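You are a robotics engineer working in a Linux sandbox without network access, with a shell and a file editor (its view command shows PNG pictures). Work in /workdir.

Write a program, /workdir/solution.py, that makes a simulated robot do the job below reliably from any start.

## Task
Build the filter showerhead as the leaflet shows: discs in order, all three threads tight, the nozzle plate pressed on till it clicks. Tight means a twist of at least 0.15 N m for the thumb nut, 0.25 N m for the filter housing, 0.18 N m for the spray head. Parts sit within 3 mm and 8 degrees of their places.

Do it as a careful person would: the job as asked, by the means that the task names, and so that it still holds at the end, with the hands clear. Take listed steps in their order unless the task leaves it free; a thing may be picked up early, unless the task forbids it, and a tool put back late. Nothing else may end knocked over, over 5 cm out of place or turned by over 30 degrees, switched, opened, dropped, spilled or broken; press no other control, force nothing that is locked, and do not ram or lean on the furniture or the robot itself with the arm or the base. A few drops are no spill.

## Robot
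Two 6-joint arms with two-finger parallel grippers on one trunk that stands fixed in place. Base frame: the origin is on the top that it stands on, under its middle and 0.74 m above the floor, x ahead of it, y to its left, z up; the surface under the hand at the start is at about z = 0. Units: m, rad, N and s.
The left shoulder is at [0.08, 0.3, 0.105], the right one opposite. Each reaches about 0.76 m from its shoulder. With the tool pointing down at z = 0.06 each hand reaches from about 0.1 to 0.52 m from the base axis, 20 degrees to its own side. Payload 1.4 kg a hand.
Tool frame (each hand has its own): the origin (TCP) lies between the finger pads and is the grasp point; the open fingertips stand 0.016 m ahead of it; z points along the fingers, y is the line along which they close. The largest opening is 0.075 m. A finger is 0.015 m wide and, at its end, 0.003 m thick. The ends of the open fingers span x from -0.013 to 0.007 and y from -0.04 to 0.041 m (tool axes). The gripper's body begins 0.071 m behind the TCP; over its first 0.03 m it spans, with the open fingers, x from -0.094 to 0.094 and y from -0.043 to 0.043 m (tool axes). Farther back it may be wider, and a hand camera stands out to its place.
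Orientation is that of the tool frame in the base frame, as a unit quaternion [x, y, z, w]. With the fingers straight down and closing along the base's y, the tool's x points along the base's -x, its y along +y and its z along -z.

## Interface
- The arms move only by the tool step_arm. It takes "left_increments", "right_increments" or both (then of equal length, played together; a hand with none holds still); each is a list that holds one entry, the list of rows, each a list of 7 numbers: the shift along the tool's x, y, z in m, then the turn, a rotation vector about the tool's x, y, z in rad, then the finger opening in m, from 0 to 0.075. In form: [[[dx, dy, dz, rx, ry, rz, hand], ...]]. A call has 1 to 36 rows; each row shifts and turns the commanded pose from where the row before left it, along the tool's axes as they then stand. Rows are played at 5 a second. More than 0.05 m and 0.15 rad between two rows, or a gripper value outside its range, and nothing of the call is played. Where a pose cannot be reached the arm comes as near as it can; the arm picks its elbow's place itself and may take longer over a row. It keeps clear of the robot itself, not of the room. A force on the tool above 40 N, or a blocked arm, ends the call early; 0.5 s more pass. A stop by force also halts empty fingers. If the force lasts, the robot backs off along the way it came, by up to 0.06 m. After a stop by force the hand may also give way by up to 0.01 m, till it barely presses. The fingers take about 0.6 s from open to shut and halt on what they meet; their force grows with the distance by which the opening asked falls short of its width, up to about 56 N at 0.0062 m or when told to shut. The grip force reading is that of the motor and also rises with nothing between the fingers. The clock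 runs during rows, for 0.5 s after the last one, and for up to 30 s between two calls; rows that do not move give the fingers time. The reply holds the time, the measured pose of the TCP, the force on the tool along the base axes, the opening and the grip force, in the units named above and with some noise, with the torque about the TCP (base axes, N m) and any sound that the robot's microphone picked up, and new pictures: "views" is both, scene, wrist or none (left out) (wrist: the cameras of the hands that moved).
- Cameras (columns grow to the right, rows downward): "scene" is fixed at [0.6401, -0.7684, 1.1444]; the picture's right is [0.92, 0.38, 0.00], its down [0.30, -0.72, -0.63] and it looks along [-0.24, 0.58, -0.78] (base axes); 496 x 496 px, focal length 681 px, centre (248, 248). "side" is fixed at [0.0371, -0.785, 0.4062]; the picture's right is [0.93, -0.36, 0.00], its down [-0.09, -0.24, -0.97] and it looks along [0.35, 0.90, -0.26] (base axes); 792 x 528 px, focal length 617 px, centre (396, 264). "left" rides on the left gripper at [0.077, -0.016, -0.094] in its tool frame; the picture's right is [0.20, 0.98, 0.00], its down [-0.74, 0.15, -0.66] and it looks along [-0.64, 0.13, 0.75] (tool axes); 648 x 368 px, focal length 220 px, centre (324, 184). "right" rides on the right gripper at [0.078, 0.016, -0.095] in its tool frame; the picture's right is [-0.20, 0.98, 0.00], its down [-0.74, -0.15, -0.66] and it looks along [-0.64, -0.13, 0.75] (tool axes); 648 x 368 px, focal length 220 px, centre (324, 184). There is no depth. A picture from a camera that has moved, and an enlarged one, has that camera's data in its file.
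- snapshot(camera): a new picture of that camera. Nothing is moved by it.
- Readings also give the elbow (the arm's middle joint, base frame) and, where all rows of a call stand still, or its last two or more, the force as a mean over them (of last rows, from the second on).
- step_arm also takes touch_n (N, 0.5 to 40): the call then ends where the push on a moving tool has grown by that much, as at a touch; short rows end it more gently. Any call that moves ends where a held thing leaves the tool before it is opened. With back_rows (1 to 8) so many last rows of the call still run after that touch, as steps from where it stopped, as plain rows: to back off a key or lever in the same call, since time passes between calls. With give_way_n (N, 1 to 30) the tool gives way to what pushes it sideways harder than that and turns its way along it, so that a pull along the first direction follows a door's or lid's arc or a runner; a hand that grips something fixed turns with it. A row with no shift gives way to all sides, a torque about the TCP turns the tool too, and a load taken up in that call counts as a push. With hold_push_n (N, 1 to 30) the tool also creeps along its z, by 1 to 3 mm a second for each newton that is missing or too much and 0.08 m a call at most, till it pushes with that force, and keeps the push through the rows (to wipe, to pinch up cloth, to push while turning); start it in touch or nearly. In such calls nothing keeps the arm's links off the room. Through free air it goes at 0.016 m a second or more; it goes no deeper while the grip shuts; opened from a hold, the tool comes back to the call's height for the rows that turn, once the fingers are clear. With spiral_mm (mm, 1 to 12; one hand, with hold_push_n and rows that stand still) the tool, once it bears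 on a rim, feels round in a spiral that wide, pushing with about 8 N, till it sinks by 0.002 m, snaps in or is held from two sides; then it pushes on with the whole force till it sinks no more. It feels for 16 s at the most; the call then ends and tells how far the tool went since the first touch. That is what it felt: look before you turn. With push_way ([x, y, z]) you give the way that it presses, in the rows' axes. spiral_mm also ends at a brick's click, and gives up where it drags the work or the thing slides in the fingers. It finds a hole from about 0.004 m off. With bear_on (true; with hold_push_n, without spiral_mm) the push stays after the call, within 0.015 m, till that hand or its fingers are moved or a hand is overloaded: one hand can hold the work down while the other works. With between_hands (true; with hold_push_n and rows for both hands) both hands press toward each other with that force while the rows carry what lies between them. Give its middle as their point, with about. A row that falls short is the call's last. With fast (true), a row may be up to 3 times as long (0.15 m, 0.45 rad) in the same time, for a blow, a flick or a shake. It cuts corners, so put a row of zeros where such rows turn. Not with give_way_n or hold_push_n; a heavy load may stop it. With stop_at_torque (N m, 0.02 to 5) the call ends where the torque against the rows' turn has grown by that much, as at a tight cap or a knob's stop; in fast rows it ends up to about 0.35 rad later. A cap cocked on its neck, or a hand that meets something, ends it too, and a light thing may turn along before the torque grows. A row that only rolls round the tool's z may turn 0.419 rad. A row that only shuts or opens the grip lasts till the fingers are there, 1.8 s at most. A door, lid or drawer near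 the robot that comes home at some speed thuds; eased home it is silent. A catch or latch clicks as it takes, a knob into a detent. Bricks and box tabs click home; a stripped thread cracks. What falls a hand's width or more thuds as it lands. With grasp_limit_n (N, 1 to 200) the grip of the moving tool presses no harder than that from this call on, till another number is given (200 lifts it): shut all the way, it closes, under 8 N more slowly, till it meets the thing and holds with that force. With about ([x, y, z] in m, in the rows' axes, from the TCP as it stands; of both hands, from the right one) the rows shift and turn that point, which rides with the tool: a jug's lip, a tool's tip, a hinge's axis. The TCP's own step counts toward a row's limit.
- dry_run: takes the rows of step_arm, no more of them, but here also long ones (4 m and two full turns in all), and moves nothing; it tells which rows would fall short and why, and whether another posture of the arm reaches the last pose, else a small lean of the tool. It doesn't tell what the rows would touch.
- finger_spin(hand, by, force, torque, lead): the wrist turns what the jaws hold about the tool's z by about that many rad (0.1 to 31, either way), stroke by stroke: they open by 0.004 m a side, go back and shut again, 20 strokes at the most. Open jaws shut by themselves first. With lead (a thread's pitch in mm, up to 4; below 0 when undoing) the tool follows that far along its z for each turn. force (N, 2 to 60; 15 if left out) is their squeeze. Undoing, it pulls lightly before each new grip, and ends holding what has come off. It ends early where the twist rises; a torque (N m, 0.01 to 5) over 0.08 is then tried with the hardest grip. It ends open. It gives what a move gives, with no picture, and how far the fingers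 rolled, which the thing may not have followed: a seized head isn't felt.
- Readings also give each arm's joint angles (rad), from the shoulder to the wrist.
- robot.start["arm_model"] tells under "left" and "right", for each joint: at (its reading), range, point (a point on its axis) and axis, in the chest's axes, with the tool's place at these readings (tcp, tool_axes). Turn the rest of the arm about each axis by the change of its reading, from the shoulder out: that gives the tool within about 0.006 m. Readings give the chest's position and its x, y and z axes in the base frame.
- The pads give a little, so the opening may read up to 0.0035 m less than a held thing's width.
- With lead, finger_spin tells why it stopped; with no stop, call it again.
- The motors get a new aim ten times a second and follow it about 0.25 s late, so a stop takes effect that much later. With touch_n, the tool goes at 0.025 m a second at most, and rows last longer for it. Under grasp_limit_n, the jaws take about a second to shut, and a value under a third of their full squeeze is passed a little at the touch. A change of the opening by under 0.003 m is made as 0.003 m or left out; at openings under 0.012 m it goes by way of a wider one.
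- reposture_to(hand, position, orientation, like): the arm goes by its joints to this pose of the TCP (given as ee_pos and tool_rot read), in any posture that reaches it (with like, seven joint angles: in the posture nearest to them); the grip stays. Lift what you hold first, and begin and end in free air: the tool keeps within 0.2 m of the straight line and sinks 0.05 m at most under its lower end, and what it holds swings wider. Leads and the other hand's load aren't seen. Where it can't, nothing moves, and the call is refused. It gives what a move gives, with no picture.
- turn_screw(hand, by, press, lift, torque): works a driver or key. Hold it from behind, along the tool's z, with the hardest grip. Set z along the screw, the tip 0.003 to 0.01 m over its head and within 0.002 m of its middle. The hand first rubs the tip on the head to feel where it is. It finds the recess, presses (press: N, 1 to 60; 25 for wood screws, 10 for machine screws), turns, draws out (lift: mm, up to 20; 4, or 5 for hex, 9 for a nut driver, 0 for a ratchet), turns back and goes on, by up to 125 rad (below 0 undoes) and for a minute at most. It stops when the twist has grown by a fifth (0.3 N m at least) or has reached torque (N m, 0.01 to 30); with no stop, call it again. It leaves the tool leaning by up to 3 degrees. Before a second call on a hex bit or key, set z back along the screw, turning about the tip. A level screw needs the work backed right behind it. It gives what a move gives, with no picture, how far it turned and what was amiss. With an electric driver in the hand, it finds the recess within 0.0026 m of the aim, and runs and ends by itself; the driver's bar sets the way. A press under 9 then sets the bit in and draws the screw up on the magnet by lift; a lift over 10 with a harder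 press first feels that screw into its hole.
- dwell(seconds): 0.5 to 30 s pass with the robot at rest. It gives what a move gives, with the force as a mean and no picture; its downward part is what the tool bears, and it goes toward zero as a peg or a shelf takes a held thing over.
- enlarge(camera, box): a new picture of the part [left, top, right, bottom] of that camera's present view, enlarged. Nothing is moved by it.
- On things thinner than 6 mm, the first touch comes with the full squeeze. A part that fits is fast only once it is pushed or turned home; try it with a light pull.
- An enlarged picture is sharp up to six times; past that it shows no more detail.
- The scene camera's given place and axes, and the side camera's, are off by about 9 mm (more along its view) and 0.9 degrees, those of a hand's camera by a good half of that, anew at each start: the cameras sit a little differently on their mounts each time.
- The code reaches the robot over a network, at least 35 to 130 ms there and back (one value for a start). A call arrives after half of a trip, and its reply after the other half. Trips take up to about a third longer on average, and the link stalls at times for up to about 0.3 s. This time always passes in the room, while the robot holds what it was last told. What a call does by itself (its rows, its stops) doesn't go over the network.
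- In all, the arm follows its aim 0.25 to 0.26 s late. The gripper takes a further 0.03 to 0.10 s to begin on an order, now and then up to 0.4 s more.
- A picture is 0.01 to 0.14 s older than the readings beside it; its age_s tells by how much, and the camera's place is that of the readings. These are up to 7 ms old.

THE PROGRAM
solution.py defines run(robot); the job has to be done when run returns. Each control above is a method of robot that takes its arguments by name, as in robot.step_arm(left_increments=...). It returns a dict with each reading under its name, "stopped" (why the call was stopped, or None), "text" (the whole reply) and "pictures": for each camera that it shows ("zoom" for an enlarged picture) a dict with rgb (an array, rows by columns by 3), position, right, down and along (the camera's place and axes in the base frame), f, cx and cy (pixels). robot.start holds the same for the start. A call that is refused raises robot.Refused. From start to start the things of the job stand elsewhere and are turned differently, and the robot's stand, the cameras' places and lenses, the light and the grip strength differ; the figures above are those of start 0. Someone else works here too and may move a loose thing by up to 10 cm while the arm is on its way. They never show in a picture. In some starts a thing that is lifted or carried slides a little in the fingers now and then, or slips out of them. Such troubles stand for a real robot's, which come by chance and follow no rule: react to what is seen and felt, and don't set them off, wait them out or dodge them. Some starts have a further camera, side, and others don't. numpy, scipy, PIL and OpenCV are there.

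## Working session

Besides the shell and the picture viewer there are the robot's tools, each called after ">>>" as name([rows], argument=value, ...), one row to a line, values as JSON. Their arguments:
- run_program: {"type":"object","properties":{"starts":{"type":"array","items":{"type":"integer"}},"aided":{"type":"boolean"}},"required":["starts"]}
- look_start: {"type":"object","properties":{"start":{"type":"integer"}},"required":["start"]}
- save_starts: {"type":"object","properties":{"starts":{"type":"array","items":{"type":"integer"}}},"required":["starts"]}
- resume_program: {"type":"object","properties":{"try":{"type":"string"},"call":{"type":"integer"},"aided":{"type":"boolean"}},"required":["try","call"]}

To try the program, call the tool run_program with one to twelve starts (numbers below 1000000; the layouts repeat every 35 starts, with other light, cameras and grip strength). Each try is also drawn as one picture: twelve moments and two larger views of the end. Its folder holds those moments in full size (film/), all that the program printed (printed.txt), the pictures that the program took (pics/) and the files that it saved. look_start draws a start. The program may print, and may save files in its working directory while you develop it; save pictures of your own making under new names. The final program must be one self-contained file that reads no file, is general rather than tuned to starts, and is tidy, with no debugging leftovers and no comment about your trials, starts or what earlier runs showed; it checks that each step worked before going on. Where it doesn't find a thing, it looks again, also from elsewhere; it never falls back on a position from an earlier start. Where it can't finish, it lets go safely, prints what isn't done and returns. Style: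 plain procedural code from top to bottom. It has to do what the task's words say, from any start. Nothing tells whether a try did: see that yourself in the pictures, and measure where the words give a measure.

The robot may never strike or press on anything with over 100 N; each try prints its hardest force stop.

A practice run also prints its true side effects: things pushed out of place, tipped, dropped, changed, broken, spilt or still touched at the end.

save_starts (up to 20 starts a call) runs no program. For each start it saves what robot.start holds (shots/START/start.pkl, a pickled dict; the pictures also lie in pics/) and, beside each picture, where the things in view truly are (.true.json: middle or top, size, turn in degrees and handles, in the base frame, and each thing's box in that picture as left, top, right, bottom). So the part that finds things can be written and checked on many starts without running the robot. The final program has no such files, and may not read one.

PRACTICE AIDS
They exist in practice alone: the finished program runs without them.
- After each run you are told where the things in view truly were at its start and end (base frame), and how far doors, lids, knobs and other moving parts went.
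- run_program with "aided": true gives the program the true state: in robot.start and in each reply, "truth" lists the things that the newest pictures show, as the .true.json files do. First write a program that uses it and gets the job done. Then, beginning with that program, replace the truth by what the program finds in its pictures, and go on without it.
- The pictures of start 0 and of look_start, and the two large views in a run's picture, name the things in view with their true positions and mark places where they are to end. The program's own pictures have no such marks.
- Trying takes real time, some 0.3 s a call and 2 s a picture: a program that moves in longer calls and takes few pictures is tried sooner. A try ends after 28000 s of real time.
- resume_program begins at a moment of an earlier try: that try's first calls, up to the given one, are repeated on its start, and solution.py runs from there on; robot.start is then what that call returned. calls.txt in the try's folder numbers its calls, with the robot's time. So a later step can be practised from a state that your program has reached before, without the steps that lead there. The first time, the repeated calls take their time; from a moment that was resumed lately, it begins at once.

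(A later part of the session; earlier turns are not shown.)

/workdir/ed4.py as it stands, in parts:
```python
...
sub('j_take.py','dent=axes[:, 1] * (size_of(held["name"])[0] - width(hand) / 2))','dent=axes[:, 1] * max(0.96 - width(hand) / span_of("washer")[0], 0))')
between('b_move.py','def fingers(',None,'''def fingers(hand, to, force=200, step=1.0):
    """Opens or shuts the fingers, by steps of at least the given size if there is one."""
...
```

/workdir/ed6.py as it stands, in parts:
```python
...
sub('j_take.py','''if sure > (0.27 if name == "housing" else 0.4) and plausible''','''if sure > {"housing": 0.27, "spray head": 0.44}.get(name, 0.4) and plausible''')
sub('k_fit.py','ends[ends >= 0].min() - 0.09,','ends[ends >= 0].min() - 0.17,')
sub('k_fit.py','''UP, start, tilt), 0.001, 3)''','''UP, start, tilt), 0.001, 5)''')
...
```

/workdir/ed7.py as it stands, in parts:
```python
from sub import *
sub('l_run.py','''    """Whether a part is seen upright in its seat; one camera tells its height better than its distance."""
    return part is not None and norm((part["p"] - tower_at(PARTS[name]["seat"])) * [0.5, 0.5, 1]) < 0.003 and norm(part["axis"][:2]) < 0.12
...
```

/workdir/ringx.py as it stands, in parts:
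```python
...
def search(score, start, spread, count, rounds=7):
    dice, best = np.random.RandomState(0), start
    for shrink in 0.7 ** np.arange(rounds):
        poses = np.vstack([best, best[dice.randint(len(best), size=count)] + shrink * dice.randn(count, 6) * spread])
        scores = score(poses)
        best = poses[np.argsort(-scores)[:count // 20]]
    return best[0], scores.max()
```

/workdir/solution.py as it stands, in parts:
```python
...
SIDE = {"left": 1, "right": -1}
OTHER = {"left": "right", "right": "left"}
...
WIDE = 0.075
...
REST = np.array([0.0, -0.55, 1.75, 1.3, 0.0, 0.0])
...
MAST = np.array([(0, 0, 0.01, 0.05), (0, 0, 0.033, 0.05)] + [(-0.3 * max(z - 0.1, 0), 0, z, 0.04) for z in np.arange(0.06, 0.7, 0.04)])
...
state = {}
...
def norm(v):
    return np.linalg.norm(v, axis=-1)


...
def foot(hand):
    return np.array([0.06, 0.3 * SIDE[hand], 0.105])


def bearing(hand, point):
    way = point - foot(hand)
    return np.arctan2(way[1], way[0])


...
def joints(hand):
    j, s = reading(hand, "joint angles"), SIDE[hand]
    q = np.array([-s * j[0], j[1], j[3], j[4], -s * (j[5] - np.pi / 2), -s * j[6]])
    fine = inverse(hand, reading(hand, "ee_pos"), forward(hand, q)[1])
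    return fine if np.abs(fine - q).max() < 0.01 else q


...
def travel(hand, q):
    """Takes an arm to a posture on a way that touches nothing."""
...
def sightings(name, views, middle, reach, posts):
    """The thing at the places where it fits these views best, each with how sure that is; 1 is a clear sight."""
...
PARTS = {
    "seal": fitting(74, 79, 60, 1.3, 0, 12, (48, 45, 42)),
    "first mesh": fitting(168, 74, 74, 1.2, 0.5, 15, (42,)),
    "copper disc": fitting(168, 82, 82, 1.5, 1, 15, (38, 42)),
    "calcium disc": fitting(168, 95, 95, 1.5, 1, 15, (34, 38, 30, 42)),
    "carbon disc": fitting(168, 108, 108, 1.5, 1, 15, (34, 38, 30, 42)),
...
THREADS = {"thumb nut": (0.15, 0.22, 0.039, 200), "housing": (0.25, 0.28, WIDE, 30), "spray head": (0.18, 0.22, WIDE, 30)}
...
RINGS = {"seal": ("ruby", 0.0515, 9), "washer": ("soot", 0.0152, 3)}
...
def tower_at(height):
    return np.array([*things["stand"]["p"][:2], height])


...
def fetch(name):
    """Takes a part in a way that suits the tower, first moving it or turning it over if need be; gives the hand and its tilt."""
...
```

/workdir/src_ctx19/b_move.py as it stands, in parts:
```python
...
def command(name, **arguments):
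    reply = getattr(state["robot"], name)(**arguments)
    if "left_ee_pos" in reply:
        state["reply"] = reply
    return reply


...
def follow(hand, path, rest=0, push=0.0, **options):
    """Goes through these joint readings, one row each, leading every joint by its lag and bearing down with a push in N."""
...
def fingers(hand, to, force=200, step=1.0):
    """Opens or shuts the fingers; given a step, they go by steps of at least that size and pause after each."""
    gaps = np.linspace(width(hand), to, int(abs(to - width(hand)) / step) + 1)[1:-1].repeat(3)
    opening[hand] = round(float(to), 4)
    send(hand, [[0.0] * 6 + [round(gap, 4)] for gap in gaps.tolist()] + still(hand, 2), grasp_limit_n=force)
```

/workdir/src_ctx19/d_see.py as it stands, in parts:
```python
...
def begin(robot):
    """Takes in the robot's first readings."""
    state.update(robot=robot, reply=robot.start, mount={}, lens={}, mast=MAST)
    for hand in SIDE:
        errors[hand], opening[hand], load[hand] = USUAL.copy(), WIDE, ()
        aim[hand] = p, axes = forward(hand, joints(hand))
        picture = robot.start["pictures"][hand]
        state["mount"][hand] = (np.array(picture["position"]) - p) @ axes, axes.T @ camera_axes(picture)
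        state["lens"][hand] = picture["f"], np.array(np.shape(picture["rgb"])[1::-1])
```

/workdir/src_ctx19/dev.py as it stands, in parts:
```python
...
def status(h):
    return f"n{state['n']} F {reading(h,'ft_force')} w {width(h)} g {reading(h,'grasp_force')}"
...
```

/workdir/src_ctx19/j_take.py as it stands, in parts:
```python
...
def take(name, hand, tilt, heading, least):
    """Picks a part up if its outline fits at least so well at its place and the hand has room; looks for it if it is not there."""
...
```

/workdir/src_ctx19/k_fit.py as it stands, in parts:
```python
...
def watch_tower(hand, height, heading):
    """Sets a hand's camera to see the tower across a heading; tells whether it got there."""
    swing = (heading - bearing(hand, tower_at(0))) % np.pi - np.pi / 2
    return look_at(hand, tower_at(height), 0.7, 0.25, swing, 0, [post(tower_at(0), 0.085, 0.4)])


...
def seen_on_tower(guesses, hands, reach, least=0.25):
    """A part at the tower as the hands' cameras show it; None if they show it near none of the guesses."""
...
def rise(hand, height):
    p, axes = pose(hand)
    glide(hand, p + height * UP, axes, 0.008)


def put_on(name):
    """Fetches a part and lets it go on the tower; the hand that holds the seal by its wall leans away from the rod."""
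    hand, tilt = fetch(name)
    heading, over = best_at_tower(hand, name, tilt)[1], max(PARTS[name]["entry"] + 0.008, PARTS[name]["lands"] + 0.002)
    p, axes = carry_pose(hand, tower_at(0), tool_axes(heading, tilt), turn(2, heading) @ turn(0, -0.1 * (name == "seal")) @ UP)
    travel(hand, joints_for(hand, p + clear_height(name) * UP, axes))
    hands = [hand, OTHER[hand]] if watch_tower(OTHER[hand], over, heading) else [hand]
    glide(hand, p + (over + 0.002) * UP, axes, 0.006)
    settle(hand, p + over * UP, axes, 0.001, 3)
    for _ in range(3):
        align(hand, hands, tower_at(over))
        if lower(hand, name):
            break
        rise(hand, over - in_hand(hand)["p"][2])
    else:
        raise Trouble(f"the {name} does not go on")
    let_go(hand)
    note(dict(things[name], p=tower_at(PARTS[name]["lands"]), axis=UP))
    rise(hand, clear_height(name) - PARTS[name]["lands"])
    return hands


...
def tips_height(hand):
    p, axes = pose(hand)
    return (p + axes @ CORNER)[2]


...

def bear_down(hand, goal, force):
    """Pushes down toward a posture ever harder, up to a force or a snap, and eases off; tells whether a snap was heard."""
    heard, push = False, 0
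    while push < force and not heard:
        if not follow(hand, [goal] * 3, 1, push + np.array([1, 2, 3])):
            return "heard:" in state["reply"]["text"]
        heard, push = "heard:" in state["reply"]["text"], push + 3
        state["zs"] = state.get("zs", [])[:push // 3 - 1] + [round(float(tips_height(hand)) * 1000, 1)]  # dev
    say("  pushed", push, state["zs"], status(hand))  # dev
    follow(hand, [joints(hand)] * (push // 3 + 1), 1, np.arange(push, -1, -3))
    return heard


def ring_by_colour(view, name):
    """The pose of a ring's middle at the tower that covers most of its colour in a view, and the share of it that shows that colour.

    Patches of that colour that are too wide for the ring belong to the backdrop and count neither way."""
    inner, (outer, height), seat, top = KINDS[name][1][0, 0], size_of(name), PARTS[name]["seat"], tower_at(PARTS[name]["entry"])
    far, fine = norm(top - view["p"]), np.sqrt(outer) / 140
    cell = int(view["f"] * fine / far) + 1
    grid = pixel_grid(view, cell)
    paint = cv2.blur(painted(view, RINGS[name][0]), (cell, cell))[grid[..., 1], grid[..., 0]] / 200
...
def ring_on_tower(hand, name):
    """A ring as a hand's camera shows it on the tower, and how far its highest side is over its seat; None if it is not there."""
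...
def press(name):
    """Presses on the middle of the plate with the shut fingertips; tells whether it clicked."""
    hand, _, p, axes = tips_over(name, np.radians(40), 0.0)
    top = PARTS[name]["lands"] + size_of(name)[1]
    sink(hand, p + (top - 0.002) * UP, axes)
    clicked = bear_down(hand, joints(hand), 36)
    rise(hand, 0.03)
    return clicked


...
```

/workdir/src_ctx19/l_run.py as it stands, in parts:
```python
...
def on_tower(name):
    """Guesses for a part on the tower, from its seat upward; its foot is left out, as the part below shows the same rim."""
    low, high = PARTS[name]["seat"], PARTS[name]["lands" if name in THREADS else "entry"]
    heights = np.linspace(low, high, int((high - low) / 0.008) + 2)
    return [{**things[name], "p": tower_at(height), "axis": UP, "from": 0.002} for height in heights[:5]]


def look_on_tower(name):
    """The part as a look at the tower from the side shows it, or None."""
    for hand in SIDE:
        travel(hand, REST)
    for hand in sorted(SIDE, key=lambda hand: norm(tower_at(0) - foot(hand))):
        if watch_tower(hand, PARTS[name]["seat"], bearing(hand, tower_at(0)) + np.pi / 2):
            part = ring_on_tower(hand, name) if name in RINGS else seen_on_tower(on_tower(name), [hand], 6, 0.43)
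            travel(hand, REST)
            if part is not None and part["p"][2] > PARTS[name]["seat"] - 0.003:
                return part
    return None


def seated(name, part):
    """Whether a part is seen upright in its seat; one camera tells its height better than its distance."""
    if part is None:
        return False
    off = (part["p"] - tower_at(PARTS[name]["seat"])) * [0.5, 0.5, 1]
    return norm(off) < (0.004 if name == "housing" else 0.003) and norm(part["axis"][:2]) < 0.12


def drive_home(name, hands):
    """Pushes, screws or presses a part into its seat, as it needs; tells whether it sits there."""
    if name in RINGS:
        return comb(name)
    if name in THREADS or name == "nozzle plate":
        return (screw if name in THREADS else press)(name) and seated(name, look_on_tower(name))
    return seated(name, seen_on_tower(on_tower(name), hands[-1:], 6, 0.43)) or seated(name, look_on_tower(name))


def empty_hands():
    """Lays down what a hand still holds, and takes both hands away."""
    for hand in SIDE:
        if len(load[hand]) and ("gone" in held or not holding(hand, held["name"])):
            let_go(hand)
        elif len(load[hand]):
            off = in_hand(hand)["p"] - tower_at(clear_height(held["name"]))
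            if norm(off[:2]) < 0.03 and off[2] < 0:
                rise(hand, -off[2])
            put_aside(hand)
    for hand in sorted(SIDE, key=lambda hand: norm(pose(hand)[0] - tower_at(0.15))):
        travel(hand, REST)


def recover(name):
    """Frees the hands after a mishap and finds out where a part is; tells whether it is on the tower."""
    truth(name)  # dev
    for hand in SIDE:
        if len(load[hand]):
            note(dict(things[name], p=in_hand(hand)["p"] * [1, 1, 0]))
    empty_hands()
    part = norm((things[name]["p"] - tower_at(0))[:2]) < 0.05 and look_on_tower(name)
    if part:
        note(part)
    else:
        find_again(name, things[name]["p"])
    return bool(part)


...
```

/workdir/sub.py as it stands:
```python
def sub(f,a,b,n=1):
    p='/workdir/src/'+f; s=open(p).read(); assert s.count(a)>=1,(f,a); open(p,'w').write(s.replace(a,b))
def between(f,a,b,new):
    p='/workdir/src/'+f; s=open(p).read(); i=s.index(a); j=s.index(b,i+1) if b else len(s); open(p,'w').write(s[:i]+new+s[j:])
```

```bash
cd /workdir && grep -v "# dev" src/j_take.py
```

```text
# ---------------------------------------------------------------- taking a part

def fitting(entry, lands, seat, tips, beyond, grip, tilts):
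    return {"entry": entry / 1000, "lands": lands / 1000, "seat": seat / 1000, "tips": tips / 1000, "beyond": beyond / 1000,
            "grip": grip, "tilts": np.radians(tilts)}


# The parts in the leaflet's order. Heights (mm) of a part's foot where it meets the tower, where it is let go and where it ends up;
# how far the fingertips stand over its foot and beyond its middle; the grip in N; the tilts of the hand that suit it.
PARTS = {
    "seal": fitting(74, 79, 60, 1.3, 0, 12, (48, 45, 42)),
    "first mesh": fitting(168, 74, 74, 1.2, 0.5, 15, (42,)),
    "copper disc": fitting(168, 82, 82, 1.5, 1, 15, (38, 42)),
    "calcium disc": fitting(168, 95, 95, 1.5, 1, 15, (34, 38, 30, 42)),
    "carbon disc": fitting(168, 108, 108, 1.5, 1, 15, (34, 38, 30, 42)),
    "clay disc": fitting(168, 121, 121, 1.5, 1, 15, (34, 38, 30, 42)),
    "zeolite disc": fitting(168, 134, 134, 1.5, 1, 15, (34, 38, 30, 42)),
    "second mesh": fitting(168, 147, 147, 1.2, 0.5, 15, (34, 38, 30, 42)),
    "thumb nut": fitting(168, 164, 155, 3.5, 1.5, 30, (38, 42, 34, 30)),
    "housing": fitting(155, 70.7, 65.2, 70, 10, 200, (60, 66, 72, 78, 84, 90)),
    "flow limiter": fitting(196, 187, 185, 11.5, 1, 10, (42, 46, 38, 34, 30)),
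    "washer": fitting(205, 208, 196.2, 1, 0, 3, (42, 46, 50, 38, 34, 30)),
    "spray head": fitting(201, 188, 183, 39, 4, 200, (50, 55, 45, 60, 40)),
    "nozzle plate": fitting(245, 238.2, 236.7, 1.5, 1, 15, (42, 38, 34)),
}
# For each thread: the twist (N m) that is asked for, that at which running it down ends, the opening between strokes and the grip (N).
THREADS = {"thumb nut": (0.15, 0.22, 0.039, 200), "housing": (0.25, 0.28, WIDE, 30), "spray head": (0.18, 0.22, WIDE, 30)}
# For each rubber ring: its colour, the opening of the fingers that push it home, and their force (N).
RINGS = {"seal": ("ruby", 0.0515, 9), "washer": ("soot", 0.0152, 3)}
# How far the axis of a long part is from upright when it lies on its side.
LYING = {"housing": np.pi / 2, "flow limiter": np.pi / 2, "spray head": 1.27}
# The part that a part may be mistaken for from afar, as the two differ mainly in height.
TWINS = {"first mesh": "calcium disc", "calcium disc": "second mesh"}
PITCH = 0.0016
CORNER = np.array([0.007, 0, 0.016])
HEADINGS = np.radians(np.arange(-180, 180, 6))


def size_of(name):
    """The radius and height of a part."""
    return KINDS[name][1][:, :2].max(0)


def span_of(name):
    """The width of what the fingers close on, and how far its middle lies beside the part's: the seal is taken by its wall."""
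    inner, outer = KINDS[name][1][0, 0], size_of(name)[0]
    return (outer - inner, (outer + inner) / 2) if name == "seal" else (2 * outer, 0)


def gap_for(name):
    return min(WIDE, span_of(name)[0] + (0.01 if name == "seal" else 0.016))


def tower_at(height):
    return np.array([*things["stand"]["p"][:2], height])


def hold_pose(name, p, axis, heading, tilt):
    """The tool pose that holds a part whose foot is at p; a tilt of over half a turn comes at it from its foot.

    A ring overhangs its rest, so there the fingers reach lower; they grip higher where the camera would meet the table."""
    tips = -0.001 * (name == "seal") if name in RINGS and 0.012 < p[2] < 0.025 and axis[2] > 0.93 else PARTS[name]["tips"]
    if tilt > np.pi:
        p, axis, tilt, tips = p + size_of(name)[1] * axis, -axis, tilt - np.pi, 0.006
    if axis[2] > 0.99:
        tips = max(tips, min(0.022 + 0.078 * np.sin(tilt) - 0.121 * np.cos(tilt) - p[2], 0.6 * size_of(name)[1]))
    axes, way = frame(axis) @ tool_axes(heading, tilt), 1 if tilt > -0.5 else -1
    beyond = way * (PARTS[name]["beyond"] + 0.008 * (way * tilt - np.clip(way * tilt, 0.5, 1.05)))
    return p + apply(frame(axis) @ turn(2, heading), [beyond, span_of(name)[1], tips - 0.012 * min(np.sin(tilt), 0)]) - axes @ CORNER, axes


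def ways_up(hand, p):
    """Points on a long and on a short way up from the table; far out, they slant toward the arm."""
    out = (p - foot(hand))[..., None, :] * [1, 1, 0]
    slant = np.clip((norm(out)[..., None] - 0.52) / 0.1, 0, 1) * unit(out)
    way = np.c_[[0, 0.02, 0.045, 0.075]] * UP - np.c_[[0, 0, 0.012, 0.03]] * slant
    return p[..., None, None, :] + np.stack([way, 0.55 * way], -3)


def way_costs(hand, name, p, axes):
    return awkwardness(hand, ways_up(hand, p), axes[..., None, None, :, :], obstacles(name), gap_for(name)) + [0, 0.5]


def way_up(hand, name, p, axes):
    return ways_up(hand, p)[way_costs(hand, name, p, axes).argmin()]


def clear_height(name):
    """The height of a part's foot at which it is well above the tower."""
    return max(PARTS[name]["entry"], 0.168) + 0.02


def around_tower(name):
    """The obstacles for a hand that works on the tower."""
    posts = obstacles(name)
    return posts[(norm(posts[:, :2] - tower_at(0)[:2]) > 0.01) | (posts[:, 4] > 0)]


def heading_costs(hand, name, p, axes, gap):
    """How awkward each heading is for going down the tower; the tool poses are those for height 0."""
    heights = np.linspace(PARTS[name]["seat"], clear_height(name), 4)
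    cost = awkwardness(hand, p[:, None] + heights[:, None] * UP, axes[:, None], around_tower(name), gap)
    return cost + 0.2 * abs((HEADINGS - bearing(hand, tower_at(0)) + np.pi) % (2 * np.pi) - np.pi)


def best_at_tower(hand, name, tilt):
    """How awkward it is to put a part on the tower with this hand and tilt, and the best heading for it."""
    cost = heading_costs(hand, name, *hold_pose(name, tower_at(0), UP, HEADINGS, tilt), gap_for(name))
    return cost.min(), HEADINGS[cost.argmin()]


def best_on_table(hand, thing, tilt):
    """How awkward it is to take a thing where it lies with this hand and tilt, and the best heading for it.

    The washer is squeezed across the flats of its square post, so that the fingertips do not catch the corners."""
    name = thing["name"]
    p, axes = hold_pose(name, thing["p"], thing["axis"], HEADINGS, tilt)
    level = abs(axes[:, 2, 1]) < 0.4
    p, axes, headings = p[level], axes[level], HEADINGS[level]
    cost = way_costs(hand, name, p, axes).min(-1) + 4 * abs(axes[:, 2, 1]) + 0.2 * (tilt < 0)
    cost += 0.4 * out_of_sight(name, middle_of(thing), camera_at(hand, p + 0.02 * UP, axes)[0])
    cost += 0.05 * (1 + unit(axes[:, :2, 0]) @ unit(thing["p"] - foot(hand))[:2])
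    cost += 0.15 * (norm((p - axes @ LINKS[5] - foot(hand))[:, :2]) < 0.17)
    cost += sum(0.3 * np.maximum(np.cos(headings - heading), 0) ** 4 for part, heading in tried if part == name)
    if name == "washer" and thing["p"][2] > 0.014 and thing["axis"][2] > 0.93:
        cost += 1.5 * np.sin(2 * (headings - things["board"]["yaw"])) ** 2
    return cost.min(), headings[cost.argmin()]


def choose_grasp(thing, uses):
    """The cost, hand, tilt and heading of the best way to take a thing, among uses given as cost, hand and tilt."""
    best = np.inf, None, None, None
    for use, hand, tilt in sorted(uses):
        if use < best[0]:
            cost, heading = best_on_table(hand, thing, tilt)
            best = (use + cost, hand, tilt, heading) if use + cost < best[0] else best
    return best


def uses_at_tower(name):
    """The cost, hand and tilt of each way to hold a part at the tower; one that has toppled is taken more from its side."""
    tilts = np.r_[PARTS[name]["tilts"], np.radians([66, 74, 82, 90] if things[name]["axis"][2] < 0.7 and name != "housing" else [])]
    return [(best_at_tower(hand, name, tilt)[0] + 0.03 * rank, hand, tilt) for hand in SIDE for rank, tilt in enumerate(tilts)]


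def resting(name, place, lean, yaw):
    """A part with its middle over a place, leaning toward a yaw."""
    thing, axis = thing_at(name, np.zeros(6)), turn(2, yaw) @ turn(1, lean) @ UP
    height = ground(place) - (thing["shape"][:, :2] @ [-np.sin(lean), np.cos(lean)]).min()
    thing.update(p=np.r_[place[:2] - axis[:2] * size_of(name)[1] / 2, height], axis=axis)
    return dict(thing, play=(0.005, 0.002, thing["play"][2] or 0.15 * (lean > 0)))


def free_places(name, lean):
    """A part as it would lie at various free places of the table."""
    places = np.stack(np.meshgrid(np.arange(0.2, 0.56, 0.02), np.arange(-0.36, 0.37, 0.02)), -1).reshape(-1, 2)
    room, laid = beside(places, obstacles(name)).min(1) - max(size_of(name) * [1, 0.5]), []
    around = np.c_[places, np.zeros(len(places))][:, None] + hoop(35, 0)
    room[share(state["views"], "odd", around).mean(-1) > 0.45] = 0
    while room.max() > 0.015 and len(laid) < 200:
        place = places[room.argmax()]
        room[norm(places - place) < (0.09 if lean else 0.07)] = 0
        laid += [resting(name, place, lean, yaw) for yaw in np.radians(np.arange(0, 360, 30) if lean else [0])]
    return laid


def choose_shift(thing, uses):
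    """The cost, hand, tilt and heading of the best way to move a thing to an easier place, and the thing as it will lie there.

    A long one that stands on its top is tipped just far enough to settle on its side."""
    lean, tilts = 0, np.r_[-28, -20:41:10, 44, 47, 50, 52]
    if thing["name"] in LYING and thing["axis"][2] < 0.7:
        lean, tilts = (1.78, [224, 227, 230]) if thing["axis"][2] < -0.7 else (LYING[thing["name"]], np.r_[60:131:10, -110:-39:10])
    elif thing["axis"][2] < -0.7:
        lean, tilts = np.pi, 180 + tilts[tilts > 0]
    picks = sorted((*best_on_table(hand, thing, tilt), hand, tilt) for hand in SIDE for tilt in np.radians(tilts))[:4]
    best = np.inf, None, None, None, None
    for laid in free_places(thing["name"], lean):
        cost, hand, tilt, _ = choose_grasp(laid, [(cost, hand, tilt) for cost, _, hand, tilt in picks])
        if cost < best[0]:
            cost += min(choose_grasp(laid, [use for use in uses if use[0] + cost < best[0]])[0], 5)
        if cost < best[0]:
            best = cost, hand, tilt, best_on_table(hand, thing, tilt)[1], laid
    return best


def best_fit(guesses, views, reach, clear=0.55):
    """The guess that fits the views best once it is refined, and how sure that is; a clear fit ends the search."""
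    sure = []
    while len(sure) < len(guesses) and max(sure, default=0) < clear:
        guess = guesses[len(sure)]
        fits = [refine([guess], views, (reach, min(reach, 3), 1.5, 0.7))[0]]
        fits += [refine([dict(guess)], [view], (min(reach, 3), 1.5, 0.7))[0] for view in views if len(views) > 1]
        sure.append(max(np.mean(sorted(fits)[-2:]), max(fits) - 0.2) - 0.02 * bool(sure))
    return guesses[np.argmax(sure)], max(sure)


def seen_closely(hand, thing, reach, least):
    """The thing, or its twin, as a close look from this hand shows it; None if it is not within reach (mm) of its place."""
    size, twin = size_of(thing["name"]), TWINS.get(thing["name"])
    view = close_up(hand, middle_of(thing), max(size * [1, 0.5]) + reach / 1000)
    guesses = [dict(thing, play=(reach / 2000, 0.003, thing["play"][2]))]
    guesses += [dict(guesses[0], p=thing["p"] + farther * unit(thing["p"] - view["p"]),
                     axis=UP if thing["axis"][2] > 0.97 else thing["axis"])
                for farther in (-reach / 2000, 0, reach / 2000)]
    seen, sure = best_fit(guesses, [view], reach)
    if twin:
        other = dict(seen, name=twin, shape=KINDS[twin][1], p=seen["p"] + (size - size_of(twin))[1] * seen["axis"])
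        other, fits = best_fit([other], [view], 3)
        seen, sure = (other, fits) if fits > sure + 0.1 else (seen, sure)
    return seen if sure > least else None


def holding(hand, name):
    span = span_of(name)[0]
    return (span / 5 if name in RINGS else span - 0.007) < width(hand) < span + 0.003


def grip(hand, name, force):
    """Closes the fingers on a part and tells whether they hold it; the hand eases up while their tips drag on the table."""
    fingers(hand, 0, force)
    send(hand, still(hand, 3))
    for _ in range(5):
        if width(hand) > span_of(name)[0] + 0.003:
            send(hand, rows_to(hand, aim[hand][0] + 0.0012 * UP, aim[hand][1]) + still(hand, 5))
    return holding(hand, name)


def keep_in_hand(hand, thing):
    """Notes how a thing sits in a hand."""
    p, axes = pose(hand)
    held.clear()
    held.update(thing, hand=hand, p=(thing["p"] - p) @ axes, axis=thing["axis"] @ axes)
    radius, height = size_of(thing["name"])
    load[hand] = [(*(held["p"] + along * held["axis"]), radius)
                  for along in np.linspace(min(radius, height / 2), max(height - radius, height / 2), 3)]


def in_hand(hand):
    p, axes = pose(hand)
    thing = dict(held, p=p + axes @ held["p"], axis=axes @ held["axis"])
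    return dict(thing, dent=axes[:, 1] * max(0.96 - width(hand) / span_of("washer")[0], 0)) if held["name"] == "washer" else thing


def let_go(hand):
    load[hand] = ()
    fingers(hand, gap_for(held["name"]), step=0.0031)


def lift(hand, way, axes):
    """Takes the hand up from the table along a way."""
    corners = [pose(hand)] + [(point, axes) for point in way[1:2] if point[2] > pose(hand)[0][2]] + [(way[-1], axes)]
    follow(hand, np.vstack([joints_for(hand, *line(a, b, 0.012)) for a, b in zip(corners, corners[1:])]))


def take(name, hand, tilt, heading, least):
    """Picks a part up if its outline fits at least so well at its place and the hand has room; looks for it if it is not there."""
    fingers(hand, gap_for(name))
    p, axes = hold_pose(name, things[name]["p"], things[name]["axis"], heading, tilt)
    way = way_up(hand, name, p, axes) - p
    travel(hand, joints_for(hand, p + way[-1], axes))
    for reach in (12, 5):
        thing = seen_closely(hand, things[name], reach, least)
        if not thing:
            lift(hand, p + way, axes)
            return find_again(name, middle_of(things[name]))
        if thing["name"] != name:
            note(dict(things[thing["name"]], name=name, shape=KINDS[name][1]))
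        note(thing)
        if thing["name"] != name or np.isinf(way_costs(hand, name, *hold_pose(name, thing["p"], thing["axis"], heading, tilt)).min()):
            return lift(hand, p + way, axes)
        p, axes = hold_pose(name, thing["p"], thing["axis"], heading, tilt)
        if reach > 5:
            near = p + (size_of(name)[1] * abs(thing["axis"][2]) / 4 + 0.018) * UP
            glide(hand, near + 0.002 * UP, axes, 0.01)
            settle(hand, near, axes, 0.001, 4)
    sink(hand, p, axes, 0.009)
    gripped = grip(hand, name, PARTS[name]["grip"])
    at, turned = pose(hand)
    keep_in_hand(hand, dict(thing, p=thing["p"] - ((middle_of(thing) - at) @ turned[:, 1] + span_of(name)[1]) * turned[:, 1]))
    if not gripped:
        let_go(hand)
    lift(hand, p + way, axes)
    if not (gripped and holding(hand, name)):
        let_go(hand)
        find_again(name, middle_of(thing))


def carry_pose(hand, goal, axes=None, axis=UP):
    """The tool pose, with about these axes, at which the held part has its foot at the goal and this axis."""
    axes = pose(hand)[1] if axes is None else axes
    lean = np.cross(axes @ held["axis"], axis)
    axes = rot(unit(lean) * np.arcsin(norm(lean))) @ axes
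    return goal - axes @ held["p"], axes


def lay_down(hand, laid, tilt):
    """Puts the held part on the table, to lie as given."""
    axes = hold_pose(laid["name"], laid["p"], laid["axis"], best_on_table(hand, laid, tilt)[1], tilt)[1]
    p, axes = carry_pose(hand, laid["p"], axes, laid["axis"])
    way = way_up(hand, laid["name"], p, axes) - p
    travel(hand, joints_for(hand, p + way[-1], axes))
    glide(hand, p + 0.015 * UP, axes)
    sink(hand, p - 0.002 * UP, axes, 0.009)
    let_go(hand)
    note(laid)
    lift(hand, p + way, axes)


def put_aside(hand):
    """Lays the held part on the handiest free place of the table."""
    tilt = np.arctan2(-held["axis"][0], -held["axis"][2])
    places = free_places(held["name"], LYING.get(held["name"], 0) * (abs(tilt) > 1.1 or held["name"] == "housing"))
    ways = [(best_on_table(hand, laid, tilt - less)[0] + 5 * less, less, laid) for laid in places for less in np.arange(0, 0.9, 0.15)]
    cost, less, laid = min(ways, key=lambda way: way[0], default=(np.inf, 0, None))
    if np.isinf(cost):
        raise Trouble(f"there is no place to lay the {held['name']} down")
    held["axis"] = turn(1, -less) @ held["axis"]
    lay_down(hand, laid, tilt - less)


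def hand_over(giver):
    """Passes a part that is held from its foot to the other hand, which takes it crosswise from its top, high over the table."""
    taker, name = OTHER[giver], held["name"]
    across = tool_axes(SIDE[taker] * np.pi / 2, np.pi / 2)
    travel(giver, joints_for(giver, *carry_pose(giver, np.array([0.3, 0.015 * SIDE[giver], 0.42]), across, across[:, 2])))
    thing = in_hand(giver)
    fingers(taker, WIDE)
    travel(taker, joints_for(taker, *hold_pose(name, thing["p"] + 0.065 * thing["axis"], thing["axis"], np.pi / 2, 0)))
    for short, reach in ((0.03, 15), (0, 5)):
        thing = seen_closely(taker, dict(thing, play=(0, 0, 0.1)), reach, 0.4)
        if not thing:
            glide(taker, pose(taker)[0] + 0.05 * across[:, 2], pose(taker)[1])
            raise Trouble(f"the {name} is not seen in the fingers")
        settle(taker, *hold_pose(name, thing["p"] + short * thing["axis"], thing["axis"], np.pi / 2, 0), 0.001, 4)
    keeper = taker if grip(taker, name, PARTS[name]["grip"]) else giver
    let_go(OTHER[keeper])
    keep_in_hand(keeper, thing)
    p, axes = pose(OTHER[keeper])
    glide(OTHER[keeper], p - 0.08 * axes[:, 2], axes)
    travel(OTHER[keeper], REST)
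    return keeper


def nudge(name):
    """Rolls or drags a part that lies too close to something toward the open table, with the shut fingertips on its top."""
    middle, axis, (radius, height), posts = middle_of(things[name]), things[name]["axis"], size_of(name), obstacles(name)
    rolls, top, angles = abs(axis[2]) < 0.4, radius * norm(axis[:2]) + height / 2 * abs(axis[2]), np.c_[np.r_[-0.15, -0.15:0.9:0.1, 0.85]]
    outs = np.outer([1, -1], unit(np.cross(axis, UP))) if rolls else hoop(1000, 0, 24)
    out = outs[beside(middle + 0.05 * outs, posts).min(-1).argmax()]
    heights = top - rolls * radius * (1 - np.cos(angles)) - min(0.002 + top / 5, 0.006)
    heights[[0, -1]] = top + 0.03
    axes = np.vstack([tool_axes(HEADINGS, tilt) for tilt in (-0.3, 0, 0.3, 0.7, 1, 1.15)])
    p = middle + max(radius, 0.015) * (angles + np.sin(angles)) * out + heights * UP - (axes @ CORNER)[:, None]
    costs = {hand: awkwardness(hand, p, axes[:, None], posts, 0) + 0.2 * axes[:, :, 2] @ out for hand in SIDE}
    hand = min(SIDE, key=lambda hand: costs[hand].min())
    k = costs[hand].argmin()
    if np.isinf(costs[hand][k]):
        raise Trouble(f"neither hand can take the {name}")
    travel(OTHER[hand], REST)
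    fingers(hand, 0)
    travel(hand, joints_for(hand, p[k, 0], axes[k]))
    sink(hand, p[k, 1], axes[k])
    follow(hand, joints_for(hand, p[k, 2:-1], axes[k]), 2)
    glide(hand, p[k, -1], axes[k])
    fingers(hand, WIDE)
    find_again(name, middle + 0.03 * out)


def make_room(name):
    """Moves a taller loose part away from beside a part, or else the part itself away from what it lies against."""
    for other in PARTS:
        gap = beside(middle_of(things[name]), np.array(things[other]["posts"])).min() - size_of(name)[0]
        if other not in built and size_of(other)[1] > size_of(name)[1] and gap < 0.012:
            hand = fetch(other)[0]
            put_aside(hand)
            return travel(hand, REST)
    nudge(name)


def suspects(name, views, middle, reach, earlier, cleared):
    """The few places, other than the cleared ones, where the views are likeliest to show a part that has fallen or been moved."""
    (radius, height), plain, found = size_of(name), [blanked(view, name) for view in views], []
    posts = np.vstack([obstacles(name, *["board", "stand", *RINGS] * int(height < 0.03)),
                       [post(foot(hand) * [0.3, 1, 1], 0.12, 1) for hand in SIDE]])
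    for kind in [kind for kind in MARKS if kind.startswith(KINDS[name][0])] + ["chrome"] * (name == "spray head"):
        marks = MARKS[kind][0][0][0, 2]
        for drop in {marks - min(level, height, marks) for level in (marks, radius + 0.001)}:
            for pose, like in candidates(kind, plain, middle, reach, posts, drop, earlier):
                found.append((like + (refine([thing_at(name, pose)], views, (5, 3, 2, 1))[0] - 0.3 if name == "housing" else 0), *pose[:2]))
    places = []
    for like, *place in sorted(found, reverse=True):
        if like > 0.25 and all(norm(other - place) > 0.025 for other in places + cleared):
            places.append(np.array(place))
    return places[:3]


def reversed_ends(thing, views):
    """Whether a part's top is at the other end from where its outline put it.

    The plate's top shows its nozzles. Of a part on its edge with two like faces, the one away from the robot counts as the top."""
    name, middle, axis = thing["name"], middle_of(thing), thing["axis"]
    if name != "nozzle plate":
        return name not in LYING and axis[2] < 0.2 and axis @ (middle - foot("left" if middle[1] > 0 else "right")) < 0
    view = max(views, key=lambda view: abs(unit(view["p"] - middle) @ axis))
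    facing = np.sign((view["p"] - middle) @ axis)
    face = middle + np.vstack([hoop(radius, 6 * facing, 24) for radius in (5, 7, 9)]) @ frame(axis).T
    return (share([view], "edge", face[None]).mean() > 0.13) != (facing > 0)


def spun(thing, angle):
    """A thing turned about the upright through its middle."""
    middle, turned = middle_of(thing), turn(2, angle)
    return dict(thing, p=middle + turned @ (thing["p"] - middle), axis=turned @ thing["axis"])


def lying_at(name, place, views):
    """A part as close views show it lying near a place, upright or toppled, and how sure that is."""
    leans = {"housing": [90, 0, 50, 70, 110, 130], "flow limiter": [0, 90],
             "spray head": [0, 73, 180, 150, 110]}.get(name, [0, 15, 32, 55, 88])
    levels = {ground(there): there for there in [place, *(place + hoop(8, 0)[:, :2]), place]}
    ways = [resting(name, there, lean, yaw) for there in levels.values() for lean in np.radians(leans)
            for yaw in steps(0, 2 * np.pi, 0.27 / (np.sin(lean) + 0.01))]
    reach = min(0.008 + size_of(name).max() / 2, 0.028)
    plain = [filtered(view, RINGS[name][0]) for view in views] if name in RINGS else views
    ways = [slid(way, plain, reach) for way in ways]
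    ways = ways[:1] + sorted(ways[1:], key=lambda way: -way["sure"])[:6]
    spins = (0, -0.09, 0.09) if name in LYING else (0,)
    ways = [max((slid(spun(way, angle), plain, reach / 3) for angle in spins), key=lambda way: way["sure"]) for way in ways]
    thing, sure = best_fit(ways, views, 100 * reach, 0.7)
    if reversed_ends(thing, views):
        thing.update(p=thing["p"] + size_of(name)[1] * thing["axis"], axis=-thing["axis"])
    lowest = thing["p"][2] + (thing["shape"][:, :2] @ [-norm(thing["axis"][:2]), thing["axis"][2]]).min()
    return dict(thing, p=thing["p"] - min(lowest, 0) * UP), sure


def plausible(thing, views):
    """Whether a part that seems to lie there is no other known part, and shows its colour if it has one."""
    name, middle = thing["name"], middle_of(thing)
    body = middle + hoop(500 * (thing["shape"][0, 0] + size_of(name)[0]), 0, 24) @ frame(thing["axis"]).T
    colour = {"washer": "black", "housing": None, "spray head": None}.get(name, MARKS[KINDS[name][0]][0][1])
    return all(norm(middle_of(things[other]) - middle) > 0.012 for other in PARTS if other not in (name, *RINGS)) and (
        not colour or share(views, colour, body[None]).mean() > 0.15)


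def looks_at(name, place, distance, radius):
    """Pictures from two sides, as far as the arms get there, of a place where a part may be."""
    views = []
    for hand in sorted(SIDE, key=lambda hand: norm(place - foot(hand))):
        for swing in (-0.7, 0.7):
            if len(views) < 2 and look_at(hand, place, 0.2, distance, swing, -0.25, [post(place, 0.04, 0.065)], name):
                views.append(close_up(hand, place, radius))
        travel(hand, REST)
    return views


def find_again(name, place, last=False):
    """Looks for a part near a place, all over the table and under the spray head, makes sure of it from close by and notes how it lies."""
    cleared = []
    for swing, earlier in ((None, state["views"]), (0, state["views"]), (-0.15, state["views"]), (0.1, [])):
        if swing is None:
            views = looks_at(name, place * [1, 1, 0], 0.3, 1)
            places = suspects(name, views, place, 0.22, earlier, []) if views else []
            places += [place[:2]] * all(norm(other - place[:2]) > 0.015 for other in places + [tower_at(0)[:2]])
        else:
            places = suspects(name, sweep("left", swing) + sweep("right", swing), TABLE, 0.62, earlier, cleared)
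            cleared += places
        for there in places:
            close = looks_at(name, middle_of(resting(name, there, LYING.get(name, 0), 0)), 0.16, max(size_of(name) * [1, 0.5]) + 0.025)
            thing, sure = lying_at(name, there, close) if close else (None, 0)
            if sure > {"housing": 0.27, "spray head": 0.44}.get(name, 0.4) and plausible(thing, close):
                return note(thing)
    if last or name in ("housing", "spray head", "nozzle plate"):
        raise Missing(f"the {name} is nowhere to be seen")
    note(resting(name, middle_of(things["spray head"]), 0, 0))
    make_room(name)
    find_again(name, things[name]["p"], True)


def fetch(name):
    """Takes a part in a way that suits the tower, first moving it or turning it over if need be; gives the hand and its tilt."""
    bearable = 0.6
    for count in range(8):
        upside_down = name not in LYING and things[name]["axis"][2] < -0.7
        uses = [(tilt, hand, np.pi + tilt) for hand in SIDE for tilt in (0.02, 0.17, 0.34)] if upside_down else uses_at_tower(name)
        cost, hand, tilt, heading = choose_grasp(things[name], uses)
        shift, laid = choose_shift(things[name], uses) if cost > bearable else (np.inf,), None
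        if shift[0] + 0.2 < cost:
            cost, hand, tilt, heading, laid = shift
        if np.isinf(cost):
            make_room(name)
            continue
        travel(OTHER[hand], REST)
        take(name, hand, tilt, heading, (0.38 if name == "housing" else 0.44) - min(0.06 * count, 0.14))
        if not len(load[hand]):
            tried.append((name, heading))
        elif laid:
            lay_down(hand, laid, tilt)
            travel(hand, REST)
            bearable = 3
        elif upside_down:
            put_aside(hand_over(hand))
        else:
            return hand, tilt
    raise Trouble(f"the {name} could not be picked up")
```

```bash
cd /workdir && grep -h "  pushed" runs/09[4-9]_*/printed.txt runs/10[0-8]_*/printed.txt | python -c "
import sys,re,collections
c=collections.Counter()
for l in sys.stdin:
    m=re.search(r'pushed (\d+) \[([\d.]+)',l)
    if m:
        z=float(m.group(2)); c['seal' if z<100 else 'washer' if z<220 else 'plate', int(m.group(1))]+=1
print(sorted(c.items()))
"; cat src/sub.py 2>/dev/null || cat sub.py; sed -n 1,60p src/dev.py | cut -c1-200 | head -30; cat mk.sh src/mk.sh 2>/dev/null
```

```text
[(('washer', 3), 2)]
def sub(f,a,b,n=1):
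    p='/workdir/src/'+f; s=open(p).read(); assert s.count(a)>=1,(f,a); open(p,'w').write(s.replace(a,b))
def between(f,a,b,new):
    p='/workdir/src/'+f; s=open(p).read(); i=s.index(a); j=s.index(b,i+1) if b else len(s); open(p,'w').write(s[:i]+new+s[j:])


# ---- development only
import pickle, time, os, resource
np.set_printoptions(precision=4,suppress=True,linewidth=200)
rad=np.radians
_command=command
def say(*a): open('log.txt','a').write(' '.join(str(x) for x in a)+'\n')
def command(name,**kw):
    r=_command(name,**kw); state['n']=state.get('n',0)+1
    if r.get('stopped'): say('STOP',state['n'],r['stopped'][:150])
    for l in r["text"].split("\n") if name!="dry_run" else []:
        if ('sound' in l or 'heard' in l or 'reach' in l or 'commanded' in l) and not l.startswith('stopped'): say('  TEXT',state['n'],l[:200])
    for t in r.get('truth',[]) or []: state.setdefault('truth',{})[t['name']]=t
    return r
SLIM=('hand','other','q','gap','f','c','rgb','p','R','tower','open')
def slim(v): return {k:x for k,x in v.items() if k in SLIM}
def checkpoint(tag):
    s={k:v for k,v in state.items() if k not in('robot','views')}
    for h in SIDE:
        if ('tips',h) in s: s['tips',h]=({k:x for k,x in state['tips',h][0].items() if k in('hand','q','gap','f','c')},state['tips',h][1])
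    s['reply']={k:v for k,v in state['reply'].items() if k!='pictures'}
    if 'views' in state and state.get('saved') is not state['views']:
        state['viewfile']=s['viewfile']=f'views_{state["n"]}.pkl'; pickle.dump([slim(v) for v in state['views']],open(s['viewfile'],'wb')); state['saved']=state['views']
    s.pop('saved',None)
    pickle.dump((s,errors,aim,opening,load,things,held,built),open(f'ck_{tag.replace(" ","_")}.pkl','wb')); say('== checkpoint',tag,'call',state['n'],'t',state['reply']['t'],'cpu',round(time.process_t
def done_with(tag):
    if tag=='survey': say(' '.join(f"{n[:4]}:{t.get('sure',0)*100:.0f}" for n,t in things.items()))
    checkpoint(tag)
def restore(robot,path):
cat src/[a-z]_*.py src/dev.py $1 > solution.py
```

```bash
cd /workdir && grep -h "  pushed" runs/09[4-9]_*/log.txt runs/10[0-8]_*/log.txt | python -c "
import sys,re,collections
c=collections.Counter()
for l in sys.stdin:
    m=re.search(r'pushed (\d+) \[([\d.]+)',l)
    if m:
        z=float(m.group(2)); c['seal' if z<100 else 'washer' if z<220 else 'plate', int(m.group(1))]+=1
print(sorted(c.items()))
"; grep -ho "heard.*" runs/*/log.txt | cut -c1-60| sort | uniq -c | sort -rn | head; for f in runs/10[678]_*/log.txt; do grep -c "heard: snap" $f; done | tr '\n' ' '
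```

```text
[(('plate', 15), 3), (('plate', 18), 14), (('plate', 21), 5), (('plate', 24), 3), (('seal', 9), 59), (('seal', 12), 31), (('washer', 3), 24)]
     70 heard: snap
     39 heard: thud
      1 heard: thud, thud, thud
      1 heard: thud, thud
1 1 1 1 1 1 1 0 1 1 1 1 1 1 0 1 1 1 
```

```bash
cd /workdir && python - <<'E'
import sys; sys.path.insert(0,'src'); sys.path.insert(0,'.')
from sub import sub,between
sub('b_move.py','''    if "left_ee_pos" in reply:
        state["reply"] = reply
''','''    state["clicked"] |= "snap" in reply["text"].partition("heard:")[2].partition("\\n")[0]
    if "left_ee_pos" in reply:
        state["reply"] = reply
''')
sub('d_see.py','mount={}, lens={}, mast=MAST)','mount={}, lens={}, mast=MAST, clicked=False)')
between('k_fit.py','def bear_down','def ring_by_colour','''def bear_down(hand, goal, force):
    """Pushes down toward a posture ever harder, up to a force or a click, and eases off."""
    push = 0
    while push < force and not state["clicked"]:
        if not follow(hand, [goal] * 3, 1, push + np.array([1, 2, 3])):
            return
        push += 3
        state["zs"] = state.get("zs", [])[:push // 3 - 1] + [round(float(tips_height(hand)) * 1000, 1)]  # dev
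    say("  pushed", push, state["zs"], status(hand))  # dev
    follow(hand, [joints(hand)] * (push // 3 + 1), 1, np.arange(push, -1, -3))


''')
sub('k_fit.py','''    """Presses on the middle of the plate with the shut fingertips; tells whether it clicked."""''','''    """Presses on the middle of the plate with the shut fingertips; tells whether it has clicked since it was fetched."""''')
sub('k_fit.py','''    clicked = bear_down(hand, joints(hand), 36)
    rise(hand, 0.03)
    return clicked
''','''    bear_down(hand, joints(hand), 36)
    rise(hand, 0.03)
    return state["clicked"]
''')
sub('k_fit.py','''    hand, tilt = fetch(name)
    heading, over''','''    hand, tilt = fetch(name)
    state["clicked"] = False
    heading, over''')
sub('k_fit.py','''    """Sets a hand's camera to see the tower across a heading; tells whether it got there."""
''','''    """Sets a resting hand's camera to see the tower across a heading, between open fingers; tells whether it got there."""
    fingers(hand, WIDE)
''')
between('l_run.py','def look_on_tower','def seated','''def sightings(name):
    """Yields a part as each hand in turn sees it on the tower from the side."""
    for hand in SIDE:
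        travel(hand, REST)
    for hand in sorted(SIDE, key=lambda hand: norm(tower_at(0) - foot(hand))):
        if watch_tower(hand, PARTS[name]["seat"], bearing(hand, tower_at(0)) + np.pi / 2):
            part = ring_on_tower(hand, name) if name in RINGS else seen_on_tower(on_tower(name), [hand], 6, 0.43)
            travel(hand, REST)
            if part is not None and part["p"][2] > PARTS[name]["seat"] - 0.003:
                yield part


''')
between('l_run.py','''    if name in THREADS or name == "nozzle plate":''','def empty_hands','''    if name in THREADS or name == "nozzle plate":
        if not (screw if name in THREADS else press)(name):
            return False
    elif seated(name, seen_on_tower(on_tower(name), hands[-1:], 6, 0.43)):
        return True
    return any(seated(name, part) for part in sightings(name))


''')
sub('l_run.py','< 0.05 and look_on_tower(name)','< 0.05 and next(sightings(name), None)')
E
grep -n "look_on_tower" src/*.py; python mkfinal.py && diff final_v1.py solution.py; python -c "import solution"; python -m pyflakes solution.py 2>&1 | head; cat runs/109_start1333/printed.txt
```

```text
2230 lines; longest 142
212a213
>     state["clicked"] |= "snap" in reply["text"].partition("heard:")[2].partition("\n")[0]
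519c520
<     state.update(robot=robot, reply=robot.start, mount={}, lens={}, mast=MAST)
---
>     state.update(robot=robot, reply=robot.start, mount={}, lens={}, mast=MAST, clicked=False)
1784c1785,1786
<     """Sets a hand's camera to see the tower across a heading; tells whether it got there."""
---
>     """Sets a resting hand's camera to see the tower across a heading, between open fingers; tells whether it got there."""
>     fingers(hand, WIDE)
1871a1874
>     state["clicked"] = False
1914,1916c1917,1919
<     """Pushes down toward a posture ever harder, up to a force or a snap, and eases off; tells whether a snap was heard."""
<     heard, push = False, 0
<     while push < force and not heard:
---
>     """Pushes down toward a posture ever harder, up to a force or a click, and eases off."""
>     push = 0
>     while push < force and not state["clicked"]:
1918,1919c1921,1922
<             return "heard:" in state["reply"]["text"]
<         heard, push = "heard:" in state["reply"]["text"], push + 3
---
>             return
>         push += 3
1921d1923
<     return heard
2042c2044
<     """Presses on the middle of the plate with the shut fingertips; tells whether it clicked."""
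---
>     """Presses on the middle of the plate with the shut fingertips; tells whether it has clicked since it was fetched."""
2046c2048
<     clicked = bear_down(hand, joints(hand), 36)
---
>     bear_down(hand, joints(hand), 36)
2048c2050
<     return clicked
---
>     return state["clicked"]
2129,2130c2131,2132
< def look_on_tower(name):
<     """The part as a look at the tower from the side shows it, or None."""
---
> def sightings(name):
>     """Yields a part as each hand in turn sees it on the tower from the side."""
2138,2139c2140
<                 return part
<     return None
---
>                 yield part
2155,2156c2156,2160
<         return (screw if name in THREADS else press)(name) and seated(name, look_on_tower(name))
<     return seated(name, seen_on_tower(on_tower(name), hands[-1:], 6, 0.43)) or seated(name, look_on_tower(name))
---
>         if not (screw if name in THREADS else press)(name):
>             return False
>     elif seated(name, seen_on_tower(on_tower(name), hands[-1:], 6, 0.43)):
>         return True
>     return any(seated(name, part) for part in sightings(name))
2179c2183
<     part = norm((things[name]["p"] - tower_at(0))[:2]) < 0.05 and look_on_tower(name)
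---
>     part = norm((things[name]["p"] - tower_at(0))[:2]) < 0.05 and next(sightings(name), None)
python3.13: No module named pyflakes
The washer does not sit in its place yet.
A mishap: the right arm was stopped on its way.
```

```bash
cd /workdir && python - <<'E'
import sys; sys.path.insert(0,'src'); sys.path.insert(0,'.')
from sub import sub,between
sub('k_fit.py','''    """Sets a resting hand's camera to see the tower across a heading, between open fingers; tells whether it got there."""
    fingers(hand, WIDE)
''','''    """Sets a hand's camera to see the tower across a heading; tells whether it got there."""
''')
sub('j_take.py','''def lift(hand, way, axes):''','''def stand_by(hand):
    """Takes an empty hand away and opens it, so that its fingers are out of its camera's view."""
    travel(hand, REST)
    fingers(hand, WIDE)


def lift(hand, way, axes):''')
sub('j_take.py','''        travel(OTHER[hand], REST)
        take(name''','''        stand_by(OTHER[hand])
        take(name''')
sub('l_run.py','''    for hand in SIDE:
        travel(hand, REST)
    for hand in sorted(SIDE, key=lambda hand: norm(tower_at(0) - foot''','''    for hand in SIDE:
        stand_by(hand)
    for hand in sorted(SIDE, key=lambda hand: norm(tower_at(0) - foot''')
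E
python mkfinal.py && python -c "import solution" && grep -n "stand_by" solution.py; awk 'NF>4' runs/109_start1333/calls.txt | head; grep -n reposture runs/109_start1333/calls.txt | tr '\n' ';'; sed -n '/^def travel/,/^# ---/p' solution.py
```

```text
unused stand_by
2235 lines; longest 142
1524:def stand_by(hand):
761:761 1338.0 s reposture_to;762:762 1338.9 s reposture_to;969:969 1719.8 s reposture_to;970:970 1720.7 s reposture_to;1179:1179 2103.1 s reposture_to;1181:1181 2105.2 s reposture_to;1183:1183 2107.4 s reposture_to;1322:1322 2367.8 s reposture_to;1323:1323 2368.7 s reposture_to;def travel(hand, q):
    """Takes an arm to a posture on a way that touches nothing."""
    for _ in range(3):
        if np.abs(joints(hand) - q).max() < 0.03 and abs(width(hand) - opening[hand]) * (not len(load[hand])) < 0.003:
            return
        posts = obstacles(*[held["name"]] if len(load[hand]) else [])
        corners = route(joints(hand), q, lambda x: clearance(hand, x, posts, 0.05))
        if corners is None:
            raise Trouble(f"no free way for the {hand} arm")
        path = []
        for a, b in zip(corners, corners[1:]):
            p, axes = forward(hand, np.linspace(a, b, 11))
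            spin = norm(rotvec(np.swapaxes(axes[:-1], 1, 2) @ axes[1:])).max()
            count = int(10 * max(norm(np.diff(p, axis=0)).max() / 0.038, spin / 0.12, np.abs(b - a).max() / 1.5)) + 1
            part = np.r_[0.4, np.arange(1, count), count - 0.4, count] / count if count > 1 else np.array([0.5, 1])
            path += list(a + part[:, None] * (b - a))
        if follow(hand, path, rest=1) and np.abs(joints(hand) - q).max() < 0.05:
            return
        rebase(hand)
    raise Trouble(f"the {hand} arm was stopped on its way")


# ---------------------------------------------------------------- picturesTraceback (most recent call last):
  File "<stdin>", line 14, in <module>
  File "/workdir/sub.py", line 2, in sub
    p='/workdir/src/'+f; s=open(p).read(); assert s.count(a)>=1,(f,a); open(p,'w').write(s.replace(a,b))
                                                  ^^^^^^^^^^^^^
AssertionError: ('j_take.py', '        travel(OTHER[hand], REST)\n        take(name')
```

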